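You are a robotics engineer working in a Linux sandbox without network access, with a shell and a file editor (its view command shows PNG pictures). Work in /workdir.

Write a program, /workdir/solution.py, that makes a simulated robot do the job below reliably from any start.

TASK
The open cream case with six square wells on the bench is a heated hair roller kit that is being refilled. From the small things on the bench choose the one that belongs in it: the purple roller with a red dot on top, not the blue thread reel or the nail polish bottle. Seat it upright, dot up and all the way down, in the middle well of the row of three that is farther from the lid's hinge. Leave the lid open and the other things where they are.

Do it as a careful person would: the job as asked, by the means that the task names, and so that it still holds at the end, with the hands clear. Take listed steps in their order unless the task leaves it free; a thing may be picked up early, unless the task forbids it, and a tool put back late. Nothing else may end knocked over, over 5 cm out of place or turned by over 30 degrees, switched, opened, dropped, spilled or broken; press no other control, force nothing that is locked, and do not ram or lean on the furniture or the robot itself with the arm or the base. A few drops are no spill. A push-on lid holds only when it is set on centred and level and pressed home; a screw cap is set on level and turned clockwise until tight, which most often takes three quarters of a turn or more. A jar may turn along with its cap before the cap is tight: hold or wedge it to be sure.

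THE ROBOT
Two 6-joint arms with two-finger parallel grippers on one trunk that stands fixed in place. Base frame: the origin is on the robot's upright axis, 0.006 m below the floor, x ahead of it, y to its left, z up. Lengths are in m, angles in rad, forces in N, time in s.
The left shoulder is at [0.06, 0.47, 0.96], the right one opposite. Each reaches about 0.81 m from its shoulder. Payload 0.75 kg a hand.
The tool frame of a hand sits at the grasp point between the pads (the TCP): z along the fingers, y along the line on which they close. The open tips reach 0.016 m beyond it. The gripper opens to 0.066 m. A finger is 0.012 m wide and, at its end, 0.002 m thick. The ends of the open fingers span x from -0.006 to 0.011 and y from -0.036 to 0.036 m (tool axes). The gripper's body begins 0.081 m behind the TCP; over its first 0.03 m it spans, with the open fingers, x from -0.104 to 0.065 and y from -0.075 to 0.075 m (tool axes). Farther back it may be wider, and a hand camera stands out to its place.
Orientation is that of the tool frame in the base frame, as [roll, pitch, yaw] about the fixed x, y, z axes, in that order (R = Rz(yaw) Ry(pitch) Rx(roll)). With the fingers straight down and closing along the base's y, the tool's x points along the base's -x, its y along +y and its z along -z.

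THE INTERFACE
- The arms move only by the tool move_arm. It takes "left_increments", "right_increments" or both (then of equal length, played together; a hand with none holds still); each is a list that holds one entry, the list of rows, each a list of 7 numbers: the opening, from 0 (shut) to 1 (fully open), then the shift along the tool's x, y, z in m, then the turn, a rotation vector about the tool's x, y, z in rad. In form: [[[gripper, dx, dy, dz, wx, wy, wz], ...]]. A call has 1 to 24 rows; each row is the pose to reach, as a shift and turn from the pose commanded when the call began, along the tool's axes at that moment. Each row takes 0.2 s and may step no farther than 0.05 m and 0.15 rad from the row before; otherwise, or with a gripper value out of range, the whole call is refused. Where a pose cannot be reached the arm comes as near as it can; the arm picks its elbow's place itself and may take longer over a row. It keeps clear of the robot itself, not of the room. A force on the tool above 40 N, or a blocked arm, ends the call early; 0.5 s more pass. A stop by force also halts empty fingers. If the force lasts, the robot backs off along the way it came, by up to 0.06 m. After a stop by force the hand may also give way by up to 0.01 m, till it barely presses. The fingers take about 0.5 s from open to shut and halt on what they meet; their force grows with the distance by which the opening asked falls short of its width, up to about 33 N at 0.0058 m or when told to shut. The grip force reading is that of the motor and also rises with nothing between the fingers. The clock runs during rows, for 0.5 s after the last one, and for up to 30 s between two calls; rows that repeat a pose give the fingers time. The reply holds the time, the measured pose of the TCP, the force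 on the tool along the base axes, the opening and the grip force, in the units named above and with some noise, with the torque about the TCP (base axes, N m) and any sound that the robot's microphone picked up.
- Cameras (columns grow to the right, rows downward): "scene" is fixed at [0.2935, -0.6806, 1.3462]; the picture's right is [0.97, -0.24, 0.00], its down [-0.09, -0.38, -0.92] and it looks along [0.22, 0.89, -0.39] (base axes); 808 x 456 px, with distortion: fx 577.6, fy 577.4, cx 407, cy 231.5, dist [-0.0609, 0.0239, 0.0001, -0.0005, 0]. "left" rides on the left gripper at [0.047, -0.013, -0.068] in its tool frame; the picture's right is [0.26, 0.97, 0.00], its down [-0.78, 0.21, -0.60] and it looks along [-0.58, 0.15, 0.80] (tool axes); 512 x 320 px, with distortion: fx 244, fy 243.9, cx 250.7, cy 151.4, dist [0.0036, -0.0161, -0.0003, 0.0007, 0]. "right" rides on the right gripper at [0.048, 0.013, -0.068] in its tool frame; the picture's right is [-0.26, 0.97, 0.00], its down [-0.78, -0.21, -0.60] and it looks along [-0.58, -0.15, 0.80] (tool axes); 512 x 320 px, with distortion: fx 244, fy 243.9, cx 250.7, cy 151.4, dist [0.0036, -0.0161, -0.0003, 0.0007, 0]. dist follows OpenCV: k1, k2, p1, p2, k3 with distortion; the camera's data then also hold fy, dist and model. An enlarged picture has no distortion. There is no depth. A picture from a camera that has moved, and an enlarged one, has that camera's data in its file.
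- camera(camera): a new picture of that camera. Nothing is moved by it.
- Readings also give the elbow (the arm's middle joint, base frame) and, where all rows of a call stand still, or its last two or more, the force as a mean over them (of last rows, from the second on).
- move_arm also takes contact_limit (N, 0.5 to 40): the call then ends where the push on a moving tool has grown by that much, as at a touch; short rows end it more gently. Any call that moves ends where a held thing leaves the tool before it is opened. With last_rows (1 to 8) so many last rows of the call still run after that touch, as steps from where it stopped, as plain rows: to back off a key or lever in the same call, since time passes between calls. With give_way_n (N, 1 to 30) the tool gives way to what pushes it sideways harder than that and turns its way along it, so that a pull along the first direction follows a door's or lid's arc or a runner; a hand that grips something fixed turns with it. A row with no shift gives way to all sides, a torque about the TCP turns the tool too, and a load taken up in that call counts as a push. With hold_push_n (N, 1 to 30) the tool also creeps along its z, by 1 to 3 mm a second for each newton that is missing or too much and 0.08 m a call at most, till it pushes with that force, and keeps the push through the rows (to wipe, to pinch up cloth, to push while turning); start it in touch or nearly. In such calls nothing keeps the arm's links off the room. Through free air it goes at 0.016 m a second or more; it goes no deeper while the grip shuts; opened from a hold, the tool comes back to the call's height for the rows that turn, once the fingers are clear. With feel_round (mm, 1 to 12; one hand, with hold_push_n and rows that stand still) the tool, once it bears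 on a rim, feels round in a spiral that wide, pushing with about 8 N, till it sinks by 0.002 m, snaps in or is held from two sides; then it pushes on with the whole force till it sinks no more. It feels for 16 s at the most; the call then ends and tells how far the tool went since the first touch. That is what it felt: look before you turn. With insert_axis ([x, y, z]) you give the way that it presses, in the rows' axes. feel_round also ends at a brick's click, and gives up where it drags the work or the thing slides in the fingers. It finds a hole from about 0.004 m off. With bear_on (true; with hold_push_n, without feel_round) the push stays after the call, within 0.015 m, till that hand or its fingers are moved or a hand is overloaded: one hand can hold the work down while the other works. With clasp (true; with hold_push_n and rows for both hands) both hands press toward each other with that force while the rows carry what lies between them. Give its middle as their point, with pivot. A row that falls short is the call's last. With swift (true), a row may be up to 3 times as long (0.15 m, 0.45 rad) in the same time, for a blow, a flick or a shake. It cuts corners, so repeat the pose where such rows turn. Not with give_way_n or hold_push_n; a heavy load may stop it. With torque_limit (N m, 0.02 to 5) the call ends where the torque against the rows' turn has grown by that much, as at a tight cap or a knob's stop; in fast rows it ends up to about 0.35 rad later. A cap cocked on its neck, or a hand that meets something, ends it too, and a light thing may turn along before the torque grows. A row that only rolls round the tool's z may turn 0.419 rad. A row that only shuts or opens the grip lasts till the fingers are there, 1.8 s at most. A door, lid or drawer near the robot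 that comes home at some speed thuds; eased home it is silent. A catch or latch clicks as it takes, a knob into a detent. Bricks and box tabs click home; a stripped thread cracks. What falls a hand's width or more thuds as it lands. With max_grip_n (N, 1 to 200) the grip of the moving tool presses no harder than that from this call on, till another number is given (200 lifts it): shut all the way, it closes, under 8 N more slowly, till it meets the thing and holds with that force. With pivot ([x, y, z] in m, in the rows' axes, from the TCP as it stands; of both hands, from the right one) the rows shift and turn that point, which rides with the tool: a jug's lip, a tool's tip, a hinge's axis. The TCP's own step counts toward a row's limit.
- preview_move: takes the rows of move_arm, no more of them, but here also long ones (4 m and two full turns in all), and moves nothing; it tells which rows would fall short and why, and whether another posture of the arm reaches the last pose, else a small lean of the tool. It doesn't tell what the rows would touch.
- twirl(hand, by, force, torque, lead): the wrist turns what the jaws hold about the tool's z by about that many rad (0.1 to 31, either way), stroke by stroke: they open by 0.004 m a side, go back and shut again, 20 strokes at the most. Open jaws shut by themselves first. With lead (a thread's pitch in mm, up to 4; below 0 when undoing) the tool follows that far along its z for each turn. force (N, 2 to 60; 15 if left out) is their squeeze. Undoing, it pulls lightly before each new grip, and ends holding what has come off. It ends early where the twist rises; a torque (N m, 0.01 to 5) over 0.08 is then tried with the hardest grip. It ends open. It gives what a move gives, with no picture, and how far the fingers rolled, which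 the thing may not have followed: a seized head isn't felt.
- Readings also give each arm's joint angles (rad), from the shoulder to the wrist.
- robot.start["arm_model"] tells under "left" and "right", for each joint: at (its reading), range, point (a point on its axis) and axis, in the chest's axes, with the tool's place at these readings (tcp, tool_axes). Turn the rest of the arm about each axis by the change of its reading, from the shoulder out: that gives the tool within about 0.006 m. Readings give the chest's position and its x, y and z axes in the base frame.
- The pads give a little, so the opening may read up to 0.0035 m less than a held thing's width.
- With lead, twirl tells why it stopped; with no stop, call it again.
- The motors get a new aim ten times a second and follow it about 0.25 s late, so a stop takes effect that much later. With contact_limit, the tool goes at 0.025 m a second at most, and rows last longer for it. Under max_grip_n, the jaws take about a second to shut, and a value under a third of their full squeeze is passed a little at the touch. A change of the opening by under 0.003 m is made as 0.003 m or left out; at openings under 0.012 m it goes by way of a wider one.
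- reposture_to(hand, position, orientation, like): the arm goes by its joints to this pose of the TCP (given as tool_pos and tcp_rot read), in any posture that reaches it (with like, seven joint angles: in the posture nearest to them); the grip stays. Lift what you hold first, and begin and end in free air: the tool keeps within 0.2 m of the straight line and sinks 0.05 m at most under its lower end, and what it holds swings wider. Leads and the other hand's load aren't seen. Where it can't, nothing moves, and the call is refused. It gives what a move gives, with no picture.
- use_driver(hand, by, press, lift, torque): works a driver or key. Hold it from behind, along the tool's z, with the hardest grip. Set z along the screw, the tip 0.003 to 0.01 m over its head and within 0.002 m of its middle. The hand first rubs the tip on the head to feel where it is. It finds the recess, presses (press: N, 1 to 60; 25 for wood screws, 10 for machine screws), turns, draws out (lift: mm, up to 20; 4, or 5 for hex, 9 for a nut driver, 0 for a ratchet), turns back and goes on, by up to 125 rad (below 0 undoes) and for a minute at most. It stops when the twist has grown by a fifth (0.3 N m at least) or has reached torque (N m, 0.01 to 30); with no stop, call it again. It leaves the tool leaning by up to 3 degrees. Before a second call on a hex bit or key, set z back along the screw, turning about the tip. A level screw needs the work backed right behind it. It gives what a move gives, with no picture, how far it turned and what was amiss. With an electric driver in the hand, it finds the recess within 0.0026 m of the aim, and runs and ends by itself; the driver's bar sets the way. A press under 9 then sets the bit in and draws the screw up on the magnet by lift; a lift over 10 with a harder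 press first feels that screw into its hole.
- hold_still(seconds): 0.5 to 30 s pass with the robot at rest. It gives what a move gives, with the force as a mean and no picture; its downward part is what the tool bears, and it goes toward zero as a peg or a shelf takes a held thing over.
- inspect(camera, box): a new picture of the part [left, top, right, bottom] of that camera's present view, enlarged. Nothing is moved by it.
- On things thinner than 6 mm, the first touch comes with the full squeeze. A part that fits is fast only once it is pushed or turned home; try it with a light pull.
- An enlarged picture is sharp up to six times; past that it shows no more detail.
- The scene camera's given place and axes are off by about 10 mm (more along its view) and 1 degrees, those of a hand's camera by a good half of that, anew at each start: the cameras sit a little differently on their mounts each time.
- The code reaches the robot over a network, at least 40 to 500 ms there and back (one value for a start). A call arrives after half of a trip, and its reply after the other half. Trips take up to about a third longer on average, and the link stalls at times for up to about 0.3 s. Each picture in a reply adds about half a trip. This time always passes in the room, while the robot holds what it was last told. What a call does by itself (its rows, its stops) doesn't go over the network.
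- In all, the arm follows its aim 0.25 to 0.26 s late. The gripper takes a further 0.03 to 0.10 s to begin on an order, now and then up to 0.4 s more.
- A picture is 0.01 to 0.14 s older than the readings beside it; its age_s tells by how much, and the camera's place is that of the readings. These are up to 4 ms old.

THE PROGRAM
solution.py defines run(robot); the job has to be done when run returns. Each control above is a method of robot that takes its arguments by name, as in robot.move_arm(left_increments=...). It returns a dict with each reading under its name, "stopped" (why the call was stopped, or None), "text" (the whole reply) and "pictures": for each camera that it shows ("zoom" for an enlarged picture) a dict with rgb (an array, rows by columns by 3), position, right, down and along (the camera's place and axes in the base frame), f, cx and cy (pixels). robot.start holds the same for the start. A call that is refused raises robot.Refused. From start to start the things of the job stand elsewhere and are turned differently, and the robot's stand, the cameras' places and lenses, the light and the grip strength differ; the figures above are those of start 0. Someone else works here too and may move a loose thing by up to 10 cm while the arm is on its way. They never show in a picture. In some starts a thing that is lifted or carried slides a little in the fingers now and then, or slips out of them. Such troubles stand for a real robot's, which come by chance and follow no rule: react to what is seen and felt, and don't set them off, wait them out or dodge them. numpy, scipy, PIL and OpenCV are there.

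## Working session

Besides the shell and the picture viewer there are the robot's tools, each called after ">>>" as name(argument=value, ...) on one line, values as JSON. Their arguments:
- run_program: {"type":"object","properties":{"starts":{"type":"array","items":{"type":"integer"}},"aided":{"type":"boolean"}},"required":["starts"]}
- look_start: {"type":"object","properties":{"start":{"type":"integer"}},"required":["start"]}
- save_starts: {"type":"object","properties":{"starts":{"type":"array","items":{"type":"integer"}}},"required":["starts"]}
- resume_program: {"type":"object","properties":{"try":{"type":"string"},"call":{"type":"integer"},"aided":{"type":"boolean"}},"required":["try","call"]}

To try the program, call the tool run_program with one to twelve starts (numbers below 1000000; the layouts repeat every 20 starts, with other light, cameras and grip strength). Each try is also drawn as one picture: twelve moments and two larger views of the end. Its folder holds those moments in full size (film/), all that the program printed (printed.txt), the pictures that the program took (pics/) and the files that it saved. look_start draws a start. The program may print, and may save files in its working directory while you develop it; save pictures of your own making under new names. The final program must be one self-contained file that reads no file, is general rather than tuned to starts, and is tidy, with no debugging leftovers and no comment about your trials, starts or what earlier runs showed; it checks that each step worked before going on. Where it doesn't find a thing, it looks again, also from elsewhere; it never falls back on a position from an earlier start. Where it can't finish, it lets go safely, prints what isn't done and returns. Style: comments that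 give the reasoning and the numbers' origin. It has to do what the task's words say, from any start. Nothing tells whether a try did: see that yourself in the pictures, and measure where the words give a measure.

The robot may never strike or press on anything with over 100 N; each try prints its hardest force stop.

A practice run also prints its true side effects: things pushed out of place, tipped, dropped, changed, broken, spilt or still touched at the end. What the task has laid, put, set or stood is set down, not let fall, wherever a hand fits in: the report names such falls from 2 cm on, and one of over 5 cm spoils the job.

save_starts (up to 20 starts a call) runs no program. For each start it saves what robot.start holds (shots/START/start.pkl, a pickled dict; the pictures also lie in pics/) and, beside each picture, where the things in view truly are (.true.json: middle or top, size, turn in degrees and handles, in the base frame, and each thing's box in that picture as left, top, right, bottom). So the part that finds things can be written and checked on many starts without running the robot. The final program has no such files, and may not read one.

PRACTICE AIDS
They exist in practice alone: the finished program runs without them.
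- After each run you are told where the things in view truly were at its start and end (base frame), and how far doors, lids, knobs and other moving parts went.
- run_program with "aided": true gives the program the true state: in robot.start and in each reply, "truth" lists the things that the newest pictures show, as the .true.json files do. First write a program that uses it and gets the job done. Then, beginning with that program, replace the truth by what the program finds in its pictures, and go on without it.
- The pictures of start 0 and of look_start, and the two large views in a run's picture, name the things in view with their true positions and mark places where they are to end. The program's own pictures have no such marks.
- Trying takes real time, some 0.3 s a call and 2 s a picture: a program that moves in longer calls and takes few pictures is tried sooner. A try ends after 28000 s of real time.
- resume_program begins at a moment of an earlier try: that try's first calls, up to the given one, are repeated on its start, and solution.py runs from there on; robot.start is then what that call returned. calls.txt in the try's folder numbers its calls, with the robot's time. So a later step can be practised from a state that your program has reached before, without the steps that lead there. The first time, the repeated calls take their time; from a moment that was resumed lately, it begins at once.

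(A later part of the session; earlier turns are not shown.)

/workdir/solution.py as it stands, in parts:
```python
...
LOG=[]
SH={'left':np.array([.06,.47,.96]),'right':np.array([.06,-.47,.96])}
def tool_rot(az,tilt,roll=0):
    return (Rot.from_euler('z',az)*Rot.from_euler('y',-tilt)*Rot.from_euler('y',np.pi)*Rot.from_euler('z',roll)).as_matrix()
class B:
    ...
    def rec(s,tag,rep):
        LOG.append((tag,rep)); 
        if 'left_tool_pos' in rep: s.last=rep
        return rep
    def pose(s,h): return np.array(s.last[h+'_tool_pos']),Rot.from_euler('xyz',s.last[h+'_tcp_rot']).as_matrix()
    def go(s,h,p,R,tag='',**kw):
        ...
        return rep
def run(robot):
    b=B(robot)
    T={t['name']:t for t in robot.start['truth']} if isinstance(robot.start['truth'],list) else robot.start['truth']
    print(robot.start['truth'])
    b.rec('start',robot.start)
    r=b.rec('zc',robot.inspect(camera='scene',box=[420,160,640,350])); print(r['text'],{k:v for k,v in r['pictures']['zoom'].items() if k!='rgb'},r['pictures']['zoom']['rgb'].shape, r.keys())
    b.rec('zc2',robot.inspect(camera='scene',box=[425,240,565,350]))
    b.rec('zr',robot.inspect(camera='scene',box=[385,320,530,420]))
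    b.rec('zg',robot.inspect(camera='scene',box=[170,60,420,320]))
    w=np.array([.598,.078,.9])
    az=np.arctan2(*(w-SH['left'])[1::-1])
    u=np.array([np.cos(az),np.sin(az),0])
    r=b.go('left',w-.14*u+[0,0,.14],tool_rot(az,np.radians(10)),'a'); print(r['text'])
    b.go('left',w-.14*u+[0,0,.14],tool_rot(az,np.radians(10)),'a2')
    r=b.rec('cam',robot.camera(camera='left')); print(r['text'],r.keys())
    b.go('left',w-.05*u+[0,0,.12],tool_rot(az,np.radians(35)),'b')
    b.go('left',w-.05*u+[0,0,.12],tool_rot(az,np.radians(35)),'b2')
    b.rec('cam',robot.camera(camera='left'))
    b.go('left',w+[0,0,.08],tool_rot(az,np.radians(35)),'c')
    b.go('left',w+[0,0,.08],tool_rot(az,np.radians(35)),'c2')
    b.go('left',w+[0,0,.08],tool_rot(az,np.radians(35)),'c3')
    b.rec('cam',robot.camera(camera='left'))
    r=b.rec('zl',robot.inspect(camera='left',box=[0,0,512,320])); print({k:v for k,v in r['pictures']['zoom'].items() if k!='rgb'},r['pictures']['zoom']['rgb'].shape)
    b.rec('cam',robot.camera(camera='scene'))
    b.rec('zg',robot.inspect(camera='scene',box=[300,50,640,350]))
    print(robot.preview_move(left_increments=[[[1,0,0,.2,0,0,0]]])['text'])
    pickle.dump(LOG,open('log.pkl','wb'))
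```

View /workdir/runs/002_start0/film.png

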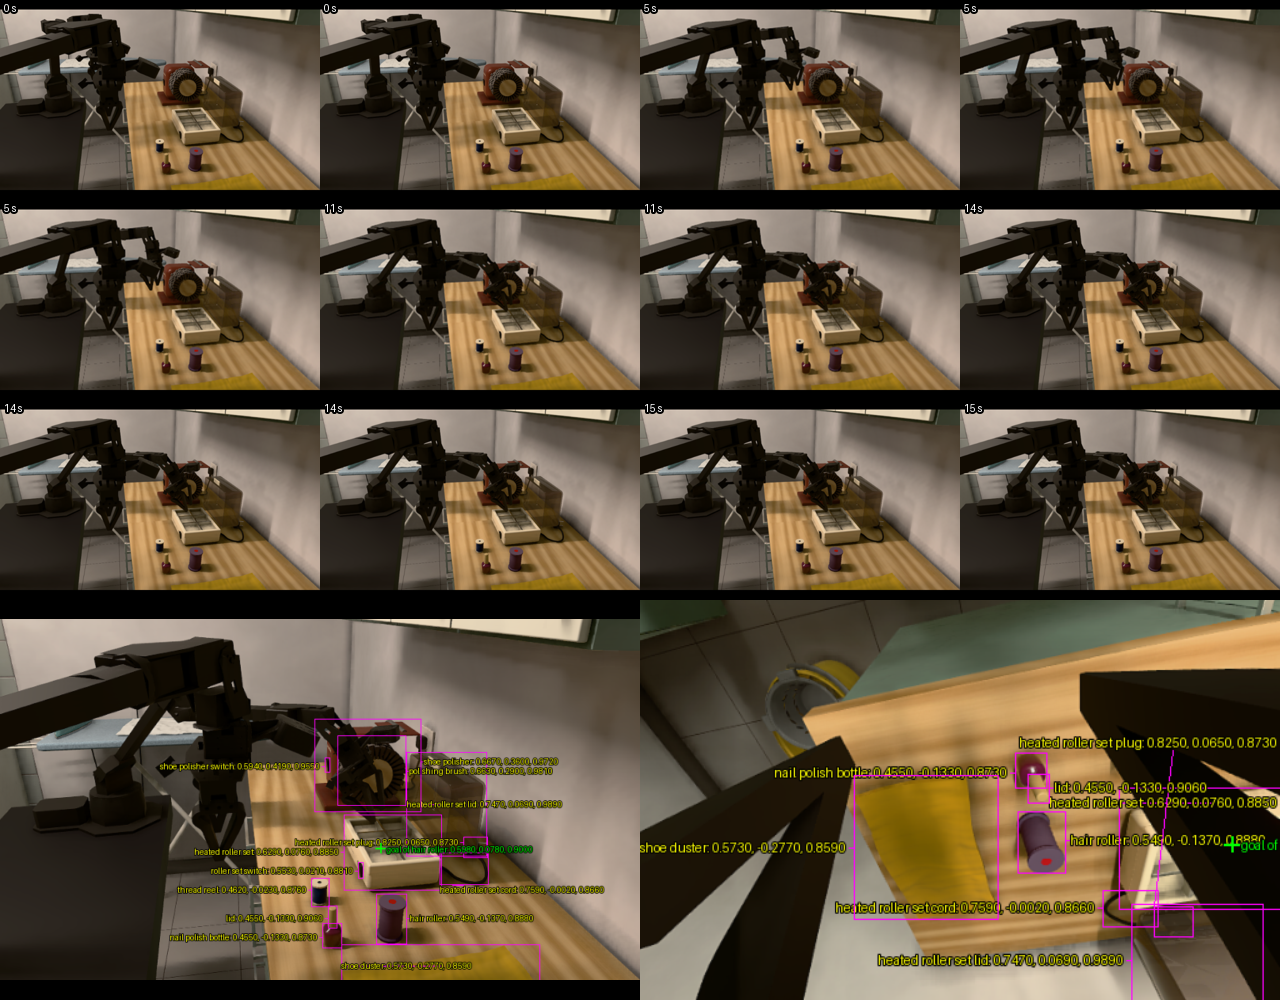

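```bash
cd /workdir; cat > dev/grid.py <<'E'
import sys,cv2,numpy as np
def grid(ims,cols,out,w=None):
    if w: ims=[cv2.resize(i,(w,int(i.shape[0]*w/i.shape[1])),interpolation=cv2.INTER_AREA if w<i.shape[1] else cv2.INTER_CUBIC) for i in ims]
    H=max(i.shape[0] for i in ims);W=max(i.shape[1] for i in ims)
    rows=-(-len(ims)//cols); c=np.zeros((rows*H,cols*W,3),np.uint8)
    for k,i in enumerate(ims): c[k//cols*H:k//cols*H+i.shape[0],k%cols*W:k%cols*W+i.shape[1]]=i
    cv2.imwrite(out,c)
if __name__=='__main__':
    ims=[]
    for f in sys.argv[4:]:
        i=cv2.imread(f); cv2.putText(i,f.split('/')[-1][:-4],(3,14),0,.5,(0,255,0),1); ims.append(i)
    grid(ims,int(sys.argv[2]),sys.argv[1],int(sys.argv[3]))
E
P=runs/002_start0/pics; python3 dev/grid.py dev/a.png 2 808 $P/002_zoom.png $P/003_zoom.png $P/004_zoom.png $P/019_zoom.png;  python3 dev/grid.py dev/b.png 2 640 $P/000_left.png $P/008_left.png $P/011_left.png $P/016_left.png
```

```text
(no output)
```

View /workdir/dev/a.png

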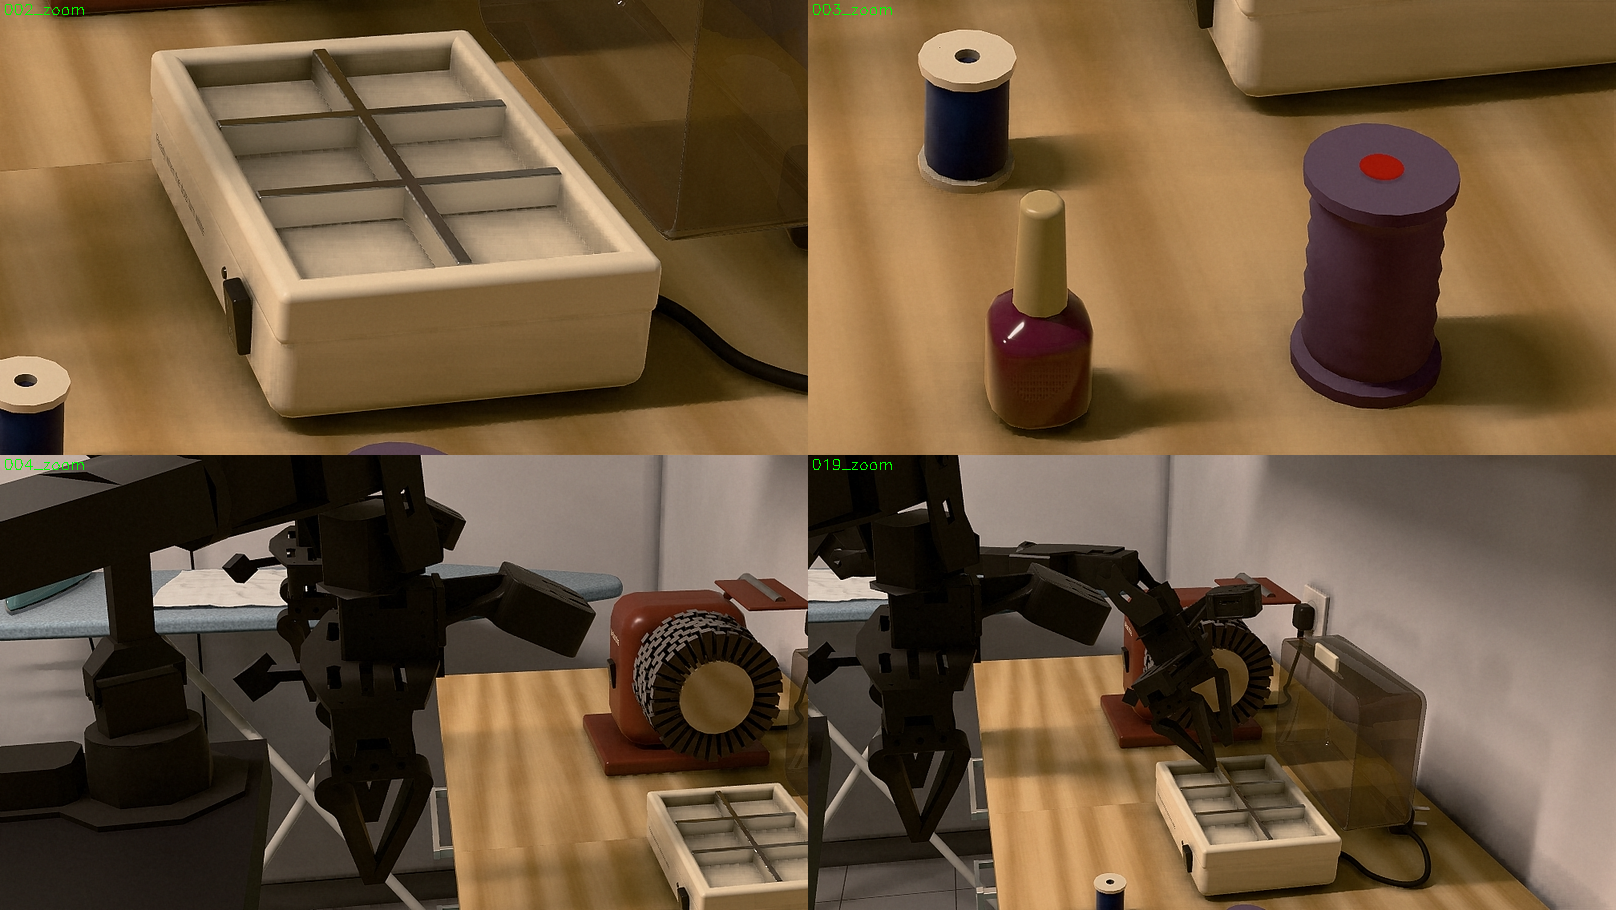

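View /workdir/dev/b.png

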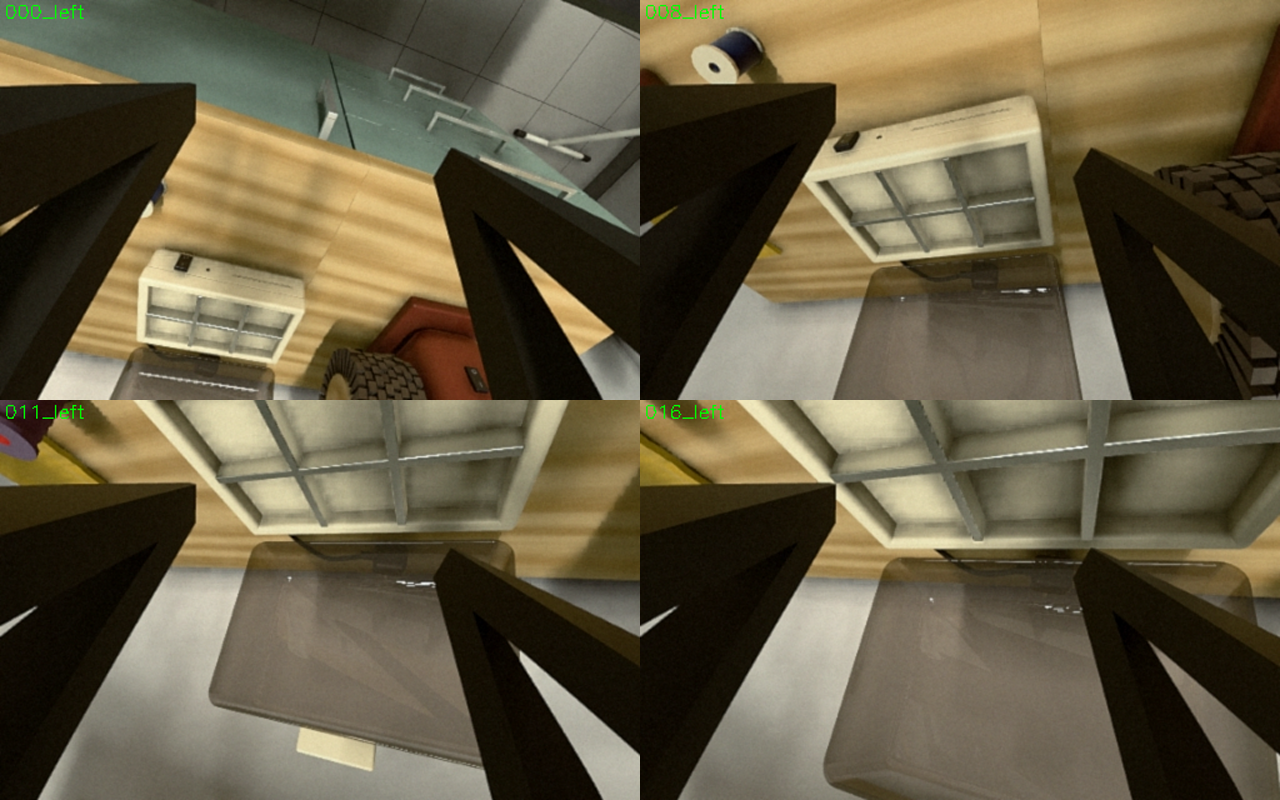

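```bash
cd /workdir; cat > dev/crop.py <<'E'
import sys,cv2,numpy as np
def crop(f,x0,y0,x1,y1,s,gamma=1,step=20):
    i=cv2.imread(f) if isinstance(f,str) else f
    i=i[y0:y1,x0:x1]
    i=(255*(i/255.)**gamma).astype(np.uint8)
    i=cv2.resize(i,None,fx=s,fy=s,interpolation=cv2.INTER_CUBIC)
    for x in range(-(-x0//step)*step,x1,step):
        X=int((x-x0+.5)*s); cv2.putText(i,str(x),(X-10,10),0,.35,(0,255,0),1)
        for y in range(-(-y0//step)*step,y1,step):
            Y=int((y-y0+.5)*s); cv2.circle(i,(X,Y),1,(0,255,0),-1)
            cv2.putText(i,str(y),(0,Y+3),0,.35,(0,255,0),1)
    return i
if __name__=='__main__':
    a=sys.argv; cv2.imwrite(a[1],crop(a[2],*map(int,a[3:7]),float(a[7]),float(a[8]) if len(a)>8 else 1))
E
P=runs/002_start0/pics; python3 dev/crop.py dev/a.png $P/002_zoom.png 130 10 690 430 2.8; cat $P/002_zoom.json $P/003_zoom.json; python3 dev/crop.py dev/b.png $P/003_zoom.png 460 110 680 420 3.5 0.7
```

```text
{"position": [0.2935, -0.6806, 1.3462], "right": [0.9717, -0.236, 0.0], "down": [-0.0928, -0.3819, -0.9195], "along": [0.217, 0.8935, -0.393], "f": 2371.7, "cx": 40.2, "cy": -35.1, "age_s": 0.065}{"position": [0.2935, -0.6806, 1.3462], "right": [0.9717, -0.236, 0.0], "down": [-0.0928, -0.3819, -0.9195], "along": [0.217, 0.8935, -0.393], "f": 2588.3, "cx": 175.3, "cy": -397.5, "age_s": 0.093}
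```

View /workdir/dev/a.png

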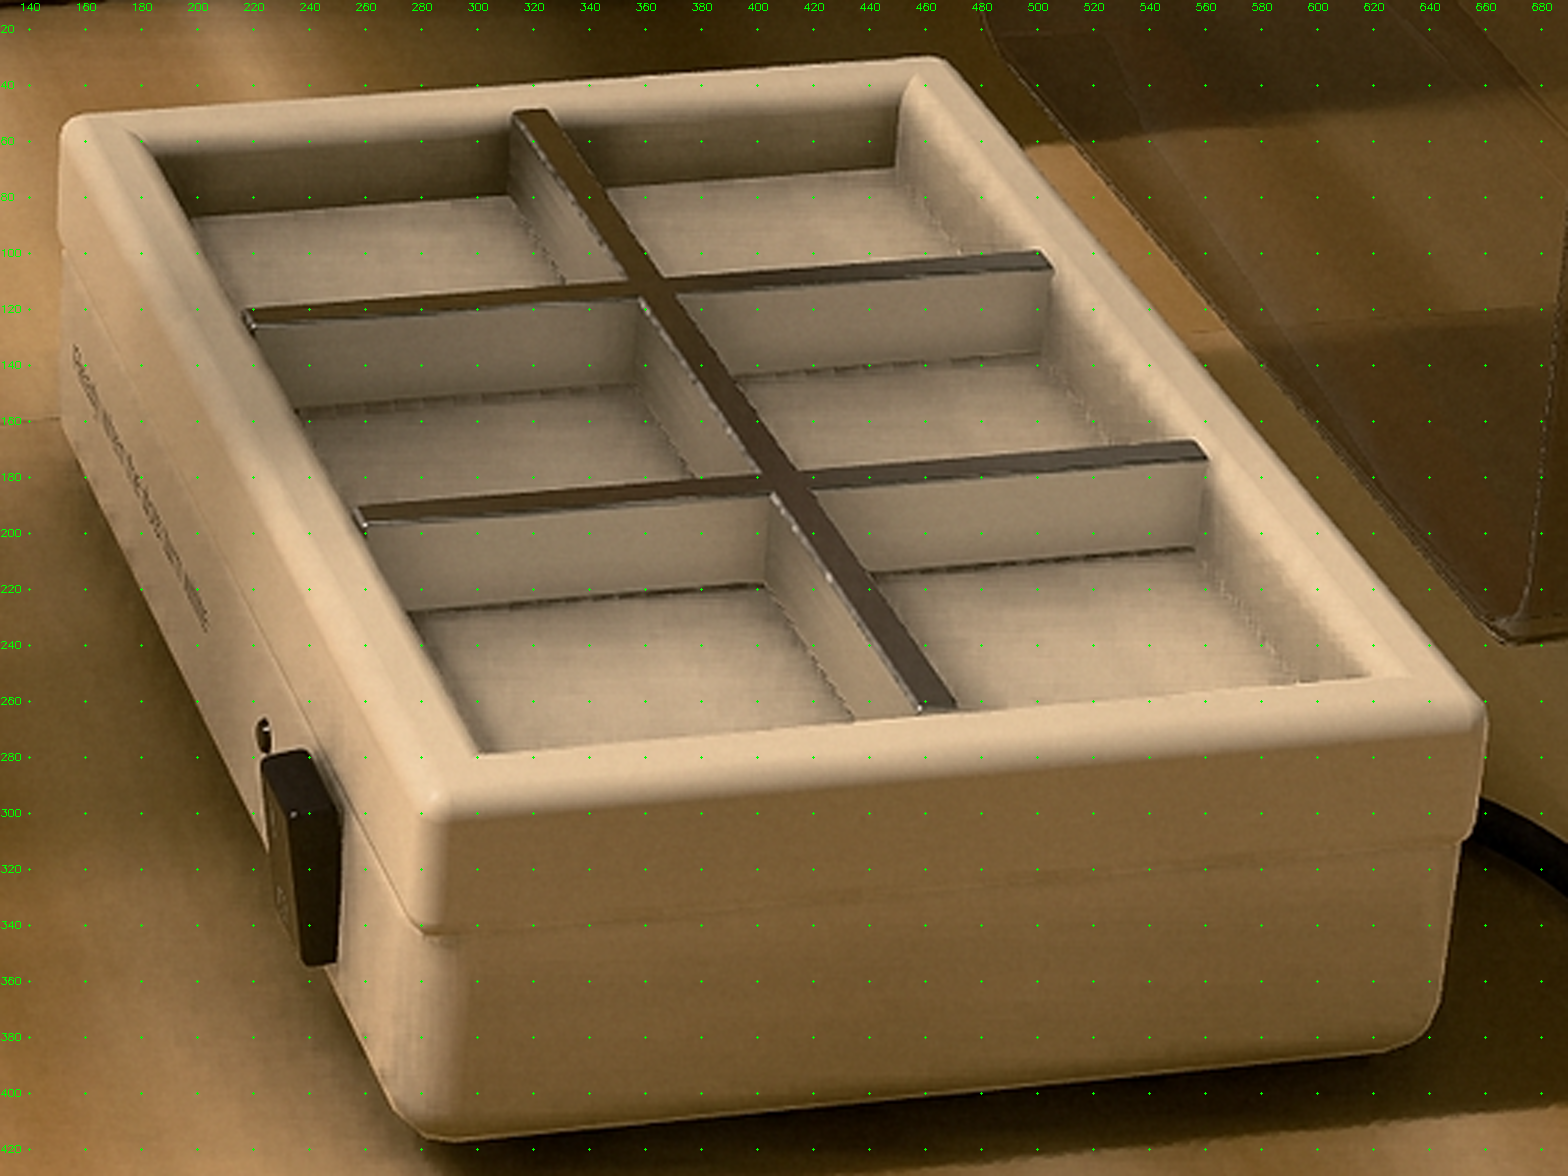

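View /workdir/dev/b.png

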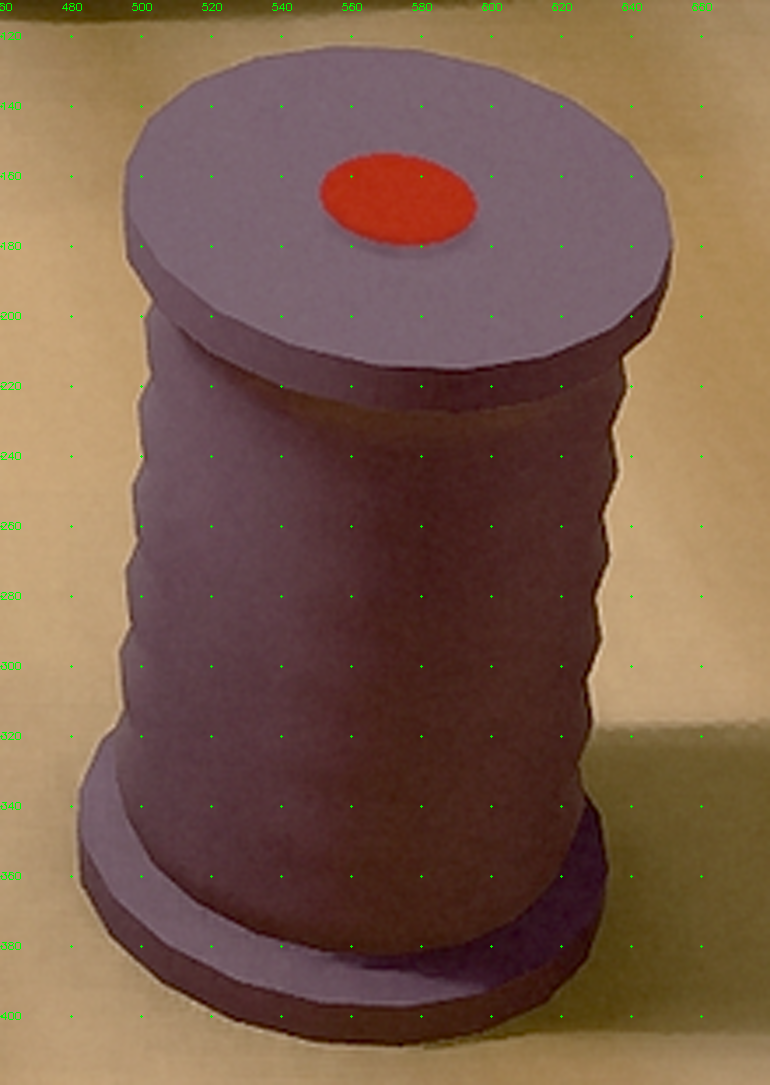

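```bash
cd /workdir; cat > dev/meas.py <<'E'
import json,numpy as np
from scipy.optimize import least_squares
from scipy.spatial.transform import Rotation as Rot
c=json.load(open('runs/002_start0/pics/002_zoom.json'))
Rc=np.array([c['right'],c['down'],c['along']]);C=np.array(c['position'])
def px(X,Y): return np.array([130+X/2.8-.5,10+Y/2.8-.5])
# case frame: x toward hinge, y along rows, z up, origin rim top centre
obs={'Lfar':px(529,111),'Lnear':px(938,707),'c1':px(650,286),'c2':px(788,479),'f1':px(250,315),'b1':px(1047,257),'f2':px(358,514),'b2':px(1203,448),
 'fl':px(765,584),'fl2':px(637,383),'flc':px(895,168),'i0':px(478,754),'i1':px(1368,676),'w1':px(514,112),'w2':px(545,110),'w3':px(920,708),'w4':px(957,706)}
def model(q):
    L,W,P,D,hw,iw,il=q
    return {'Lfar':[0,L,0],'Lnear':[0,-L,0],'c1':[0,P,0],'c2':[0,-P,0],'f1':[-W,P,0],'b1':[W,P,0],'f2':[-W,-P,0],'b2':[W,-P,0],
    'fl':[-hw,-P-hw,-D],'fl2':[-hw,P-hw,-D],'flc':[iw,il,-D],'w1':[-hw,L,0],'w2':[hw,L,0],'w3':[-hw,-L,0],'w4':[hw,-L,0]}
def proj(P,x):
    R=Rot.from_rotvec(x[3:6]).as_matrix(); Q=(np.array(P)@R.T+x[:3]-C)@Rc.T
    return Q[...,:2]/Q[...,2:]*c['f']+[c['cx'],c['cy']]
def res(x):
    m=model(x[6:]); return np.r_[np.concatenate([proj(m[k],x)-obs[k] for k in m]),(np.linalg.norm(x[:3]-C)-np.linalg.norm(np.array([.629,.076,.914])-C))*1000]
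r=least_squares(res,[.629,.076,.914,0,0,-.07,.088,.058,.03,.014,.0025,.058,.088]); print(np.round(r.x,4),np.round(r.fun,1))
x=r.x;R=Rot.from_rotvec(x[3:6]).as_matrix()
def back(p,z):
    d=R.T@Rc.T@np.r_[(p-[c['cx'],c['cy']])/c['f'],1];o=R.T@(C-x[:3]);return o+d*(z-o[2])/d[2]
for n,p in dict(i0=obs['i0'],i1=obs['i1'],far=px(500,86),back=px(1200,363),front_in=px(330,470),near_in=px(700,733)).items(): print(n,back(p,0).round(4),back(p,-.001).round(4))
print(back(px(900,1095),-.058))
E
python3 dev/meas.py
```

```text
[ 0.6172  0.0843  0.9196 -0.0261  0.0044 -0.0739  0.0946  0.059   0.0311
  0.0141  0.0024  0.0586  0.0949] [ 0.5 -0.2  0.4 -0.2  0.4  0.1 -1.3  0.6 -0.4  0.2 -0.5  0.1 -0.2 -0.
 -0.1  0.   0.6 -0.2 -0.8  0.2  0.   0.   0.4 -0.2  0.3 -0.2  0.3  0.
  0.2 -0.3  0. ]
i0 [-0.0604 -0.0968  0.    ] [-0.0599 -0.0951 -0.001 ]
i1 [ 0.0562 -0.0959  0.    ] [ 0.057  -0.0942 -0.001 ]
far [-0.0021  0.1044  0.    ] [-0.0014  0.1067 -0.001 ]
back [ 0.0683 -0.0058  0.    ] [ 0.0691 -0.0039 -0.001 ]
front_in [-0.0595 -0.0179  0.    ] [-0.059 -0.016 -0.001]
near_in [-0.0317 -0.0962  0.    ] [-0.0311 -0.0945 -0.001 ]
[-0.00057244 -0.09230755 -0.058     ]
```

```bash
cd /workdir; cat > dev/mont2.py <<'E'
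import pickle,cv2,numpy as np
from grid import grid
for cam in('left','right'):
    ims=[]
    for i in range(20):
        s=pickle.load(open(f'shots/{i}/start.pkl','rb'))
        im=s['pictures'][cam]['rgb'][:,:,::-1].copy()
        cv2.putText(im,str(i),(5,25),0,0.9,(0,255,0),2)
        ims.append(im)
    grid(ims,4,f'dev/{cam}.png',420)
E
python3 dev/mont2.py
```

```text
(no output)
```

View /workdir/dev/left.png

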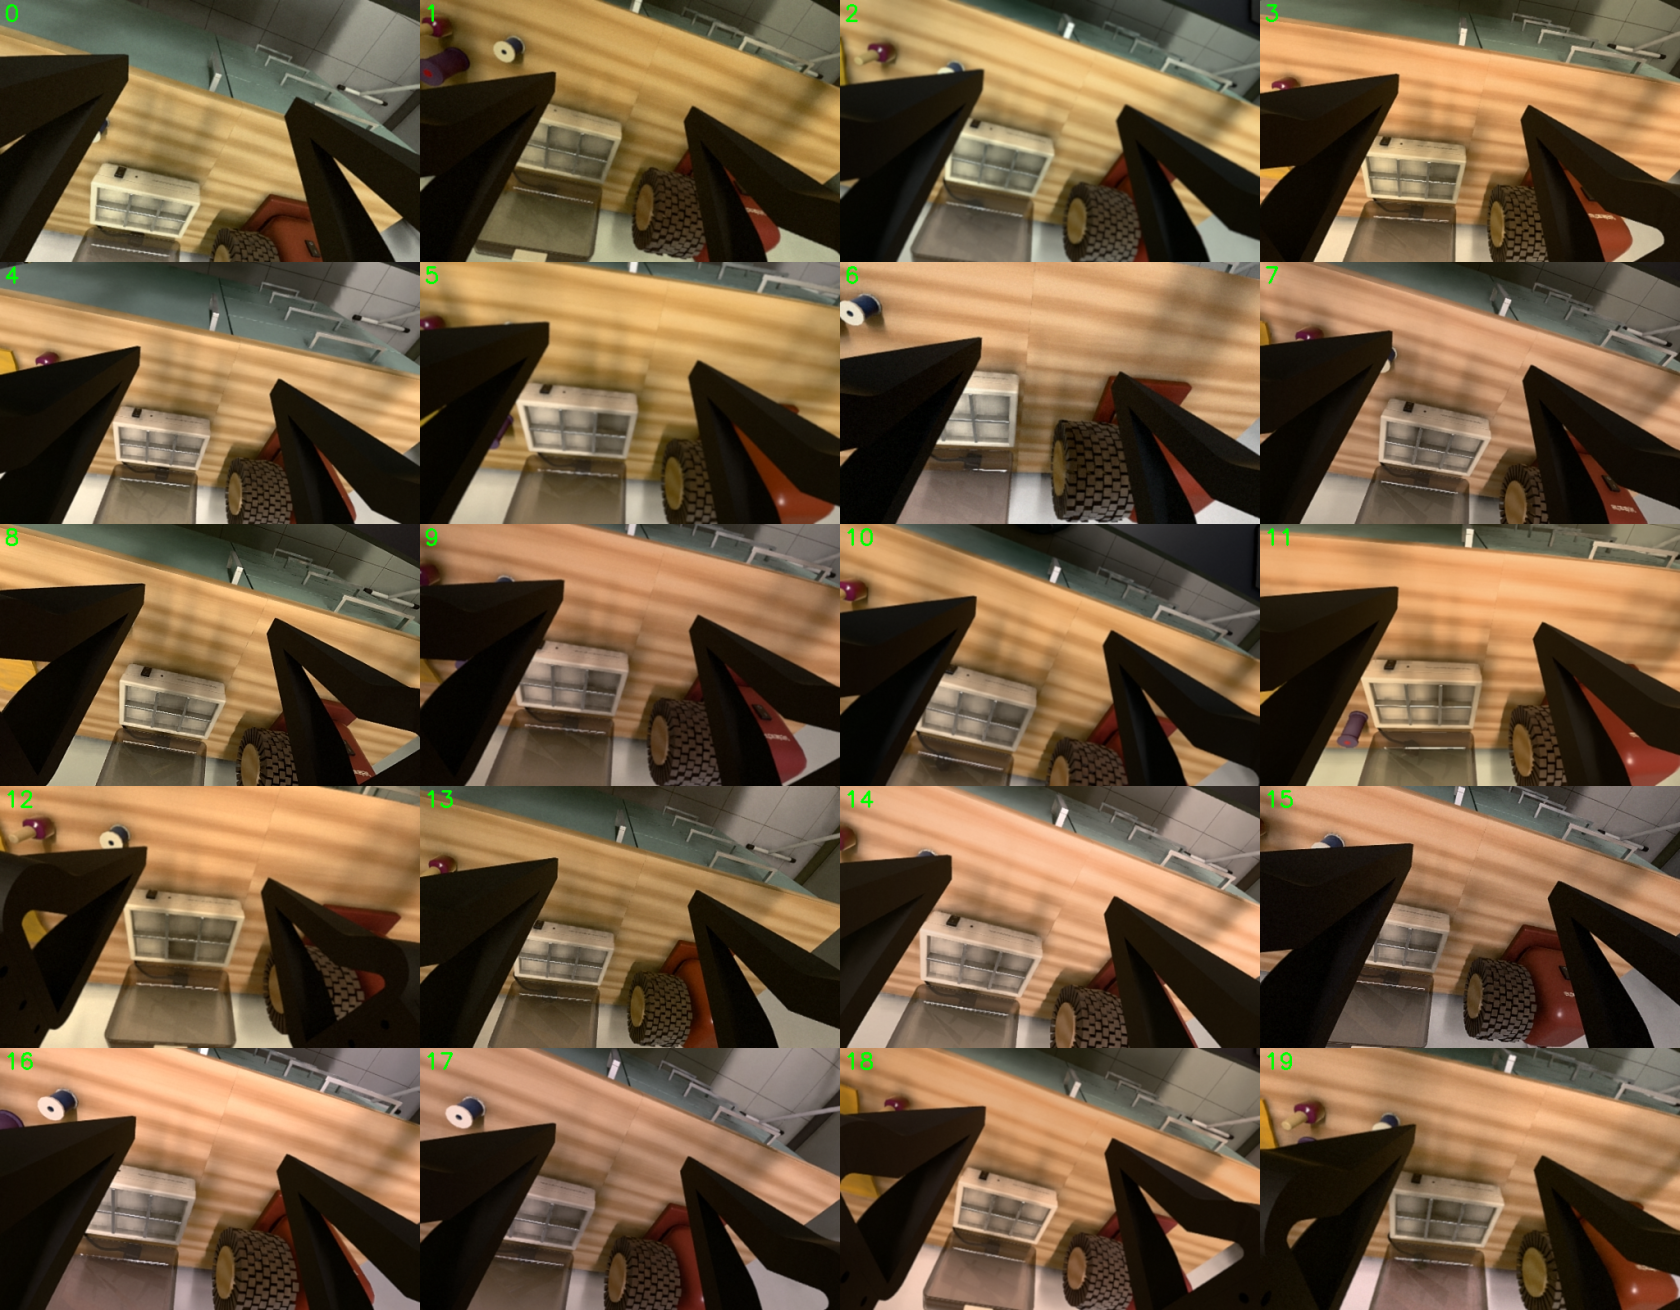

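```bash
cd /workdir; python3 - <<'E'
s=open('solution.py').read()
s=s[:s.index('def run(robot)')]
s+='''
def step(b,h,d,tag='',n=1,hold=0,**kw):
    p0,R0=b.pose(h); dd=R0.T@np.array(d)/1000
    rows=[[b.g[h],*map(float,dd*k/n),0,0,0] for k in range(1,n+1)]; rows+=[rows[-1]]*hold
    rep=b.rec(tag,b.r.move_arm(**{h+'_increments':[rows]},**kw)); p1,R1=b.pose(h)
    print(tag,d,'t',rep['t'],'moved',np.round((p1-p0)*1000,1),np.round(np.degrees(Rot.from_matrix(R1@R0.T).as_rotvec()),1),rep['stopped'],rep[h+'_ft_force'],rep[h+'_opening'],rep[h+'_grip_force'],rep[h+'_joint angles'])
def snap(b,h,tag):
    r=b.rec(tag,b.r.camera(camera=h))
    t=[x for x in r['truth'] if x['name']=='hair roller']
    print(tag,'tcp',b.pose(h)[0],t)
def run(robot):
    b=B(robot)
    T={t['name']:t for t in robot.start['truth']}
    b.rec('start',robot.start)
    w=np.array(T['roller set front middle well']['top']); r=np.array(T['hair roller']['centre'])+[0,0,.012]
    h='left'; tilt=np.radians(45)
    az=np.arctan2(*(r-SH[h])[1::-1]); u=np.array([np.cos(az),np.sin(az),0]); R=tool_rot(az,tilt)
    b.go('right',np.array([.3,-.3,1.09]),tool_rot(0,0),'park')
    b.go(h,r-.08*u+[0,0,.08],R,'pre'); snap(b,h,'pre')
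    b.go(h,r-.04*u+[0,0,.04],R,'pre'); snap(b,h,'pre2')
    b.go(h,r,R,'at'); b.go(h,r,R,'at'); snap(b,h,'at')
    b.g[h]=0; step(b,h,[0,0,0],'shut'); snap(b,h,'shut')
    b.rec('z',robot.inspect(camera='scene',box=[380,280,620,440]))
    step(b,h,[0,0,80],'lift',4); snap(b,h,'lift')
    az=np.arctan2(*(w-SH[h])[1::-1]); R=tool_rot(az,tilt)
    b.go(h,w+[0,0,.08],R,'hover'); snap(b,h,'hover')
    for d in ([0,0,0],[0,0,0],[0,0,0],[3,0,0],[3,0,0],[3,0,0],[-3,0,0],[-3,0,0],[-3,0,0],[0,3,0],[0,3,0],[0,3,0],[0,-3,0],[0,-3,0],[0,-3,0],[0,0,3],[0,0,3],[0,0,3],[0,0,-3],[0,0,-3],[0,0,-3]):
        step(b,h,d)
    b.go(h,w+[0,0,.07],R,'hover'); snap(b,h,'hover')
    b.rec('z',robot.inspect(camera='scene',box=[400,220,640,380]))
    for k in range(7):
        step(b,h,[0,0,-5],'down'); snap(b,h,'down')
    b.rec('z',robot.inspect(camera='scene',box=[400,220,640,380]))
    b.g[h]=.9; step(b,h,[0,0,0],'open'); snap(b,h,'open')
    step(b,h,[-30,20,60],'up',3); snap(b,h,'up')
    pickle.dump(LOG,open('log.pkl','wb'))
'''
open('solution.py','w').write(s)
E
```

```text
(no output)
```

>>> run_program(starts=[9], aided=true)

```text
start 9: the program ran to its end; ended at 49 s after 58 calls; force stops 0; side effects: none; picture: runs/003_start9/film.png
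truly, at the start (base frame, m): hair roller middle [0.545, -0.046, 0.887], turned -159.0 degrees; roller set front middle well top [0.543, 0.116, 0.899], turned -90.0 degrees; lid middle [0.414, -0.104, 0.905], turned 180.0 degrees; nail polish bottle middle [0.414, -0.104, 0.872], turned 180.0 degrees; thread reel middle [0.414, 0.006, 0.875], turned 180.0 degrees; roller set switch middle [0.501, 0.056, 0.881], turned to -0.0 degrees (shut 0.0, open 16.0); heated roller set middle [0.574, 0.116, 0.884], turned -90.0 degrees; polishing brush middle [0.594, 0.331, 0.98], turned to 0.0 degrees (shut 0.0, open 360.0); shoe polisher switch middle [0.517, 0.456, 0.955], turned to -0.0 degrees (shut 0.0, open 16.0); shoe duster middle [0.541, -0.241, 0.858], its own corners [[0.67, -0.167, 0.86], [0.413, -0.174, 0.858], [0.413, -0.307, 0.858], [0.67, -0.298, 0.86]], 100% lying open; heated roller set lid middle [0.703, 0.116, 0.98], turned to 97.6 degrees (shut 0.0, open 100.0); shoe polisher middle [0.594, 0.401, 0.971], turned -90.0 degrees
truly, at the end (base frame, m): hair roller middle [0.587, -0.092, 0.887], turned -157.0 degrees; roller set front middle well top [0.543, 0.116, 0.899], turned -90.0 degrees; heated roller set middle [0.574, 0.116, 0.884], turned -90.0 degrees; heated roller set lid middle [0.703, 0.116, 0.98], turned to 97.6 degrees (shut 0.0, open 100.0); thread reel middle [0.414, 0.006, 0.875], turned 180.0 degrees; polishing brush middle [0.594, 0.331, 0.98], turned to 0.0 degrees (shut 0.0, open 360.0); heated roller set cord middle [0.709, 0.046, 0.865]; lid middle [0.414, -0.104, 0.905], turned 180.0 degrees; heated roller set plug middle [0.77, 0.117, 0.872], turned 3.0 degrees; nail polish bottle middle [0.414, -0.104, 0.872], turned 180.0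 degrees; shoe polisher middle [0.594, 0.401, 0.971], turned -90.0 degrees; shoe duster middle [0.541, -0.241, 0.858], its own corners [[0.67, -0.167, 0.86], [0.413, -0.174, 0.858], [0.413, -0.307, 0.858], [0.67, -0.298, 0.86]], 100% lying open
truly, parts that move: roller set switch turns from 0 (shut) to 16 (open) degrees: -0 at the start, -0 to -0 on the way, -0 at the end; polishing brush turns from 0 (shut) to 360 (open) degrees: 0 at the start, 0 to 0 on the way, 0 at the end; shoe polisher switch turns from 0 (shut) to 16 (open) degrees: -0 at the start, -0 to -0 on the way, -0 at the end; heated roller set lid turns from 0 (shut) to 100 (open) degrees: 97.6 at the start, 97.6 to 97.6 on the way, 97.6 at the end
-0.1] None [3.0, -2.9, 7.2] 0.0 25.9 [0.632, 0.398, 0.0, 1.513, 0.01, 0.414, -0.007]
down tcp [0.5432 0.1153 0.9766] [{'name': 'hair roller', 'centre': [0.587, -0.092, 0.887], 'size': [0.042, 0.042, 0.064], 'yaw': -157.0, 'tilt': 0, 'foot_top_z': [0.855, 0.919]}]
down [0, 0, -5] t 41.1 moved [ 0.5 -0.2 -5.9] [0. 0. 0.] None [2.8, -2.9, 7.5] 0.0 26.4 [0.632, 0.405, 0.0, 1.52, 0.01, 0.4, -0.007]
down tcp [0.5437 0.1151 0.9707] [{'name': 'hair roller', 'centre': [0.587, -0.092, 0.887], 'size': [0.042, 0.042, 0.064], 'yaw': -157.0, 'tilt': 0, 'foot_top_z': [0.855, 0.919]}]
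down [0, 0, -5] t 42.2 moved [-0.3  0.4 -4.7] [ 0.1  0.1 -0. ] None [4.2, -1.7, 6.9] 0.0 25.9 [0.632, 0.41, 0.0, 1.529, 0.01, 0.386, -0.007]
down tcp [0.5434 0.1155 0.966 ] [{'name': 'hair roller', 'centre': [0.587, -0.092, 0.887], 'size': [0.042, 0.042, 0.064], 'yaw': -157.0, 'tilt': 0, 'foot_top_z': [0.855, 0.919]}]
down [0, 0, -5] t 43.4 moved [-0.2  0.1 -5. ] [-0.1 -0.1  0. ] None [3.3, -3.0, 7.7] 0.0 26.3 [0.632, 0.415, 0.0, 1.538, 0.01, 0.372, -0.007]
down tcp [0.5432 0.1156 0.961 ] [{'name': 'hair roller', 'centre': [0.587, -0.092, 0.887], 'size': [0.042, 0.042, 0.064], 'yaw': -157.0, 'tilt': 0, 'foot_top_z': [0.855, 0.919]}]
down [0, 0, -5] t 44.5 moved [ 0.2 -0.3 -4.7] [-0.  0. -0.] None [3.3, -2.7, 6.0] 0.0 25.3 [0.632, 0.422, 0.0, 1.545, 0.012, 0.36, -0.009]
down tcp [0.5434 0.1153 0.9563] [{'name': 'hair roller', 'centre': [0.587, -0.092, 0.887], 'size': [0.042, 0.042, 0.064], 'yaw': -157.0, 'tilt': 0, 'foot_top_z': [0.855, 0.919]}]
down [0, 0, -5] t 45.6 moved [ 0.1  0.1 -4.3] [ 0. -0.  0.] None [4.8, -2.1, 6.6] 0.0 25.9 [0.632, 0.428, 0.0, 1.552, 0.01, 0.346, -0.009]
down tcp [0.5435 0.1154 0.952 ] [{'name': 'hair roller', 'centre': [0.587, -0.092, 0.887], 'size': [0.042, 0.042, 0.064], 'yaw': -157.0, 'tilt': 0, 'foot_top_z': [0.855, 0.919]}]
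open [0, 0, 0] t 47.4 moved [-0.3 -0.3 -1.3] [-0.2 -0.   0.3] None [1.3, -0.9, 4.9] 0.0599 0.0 [0.634, 0.429, 0.0, 1.557, 0.005, 0.339, 0.002]
open tcp [0.5432 0.1151 0.9507] [{'name': 'hair roller', 'centre': [0.587, -0.092, 0.887], 'size': [0.042, 0.042, 0.064], 'yaw': -157.0, 'tilt': 0, 'foot_top_z': [0.855, 0.919]}]
up [-30, 20, 60] t 49.0 moved [-26.9  18.5  40. ] [ 1.1  1.5 -0.1] None [16.8, -11.9, -2.0] 0.0599 0.1 [0.635, 0.288, 0.0, 1.62, 0.0, 0.447, 0.007]
up tcp [0.5163 0.1336 0.9907] [{'name': 'hair roller', 'centre': [0.587, -0.092, 0.887], 'size': [0.042, 0.042, 0.064], 'yaw': -157.0, 'tilt': 0, 'foot_top_z': [0.855, 0.919]}]
```

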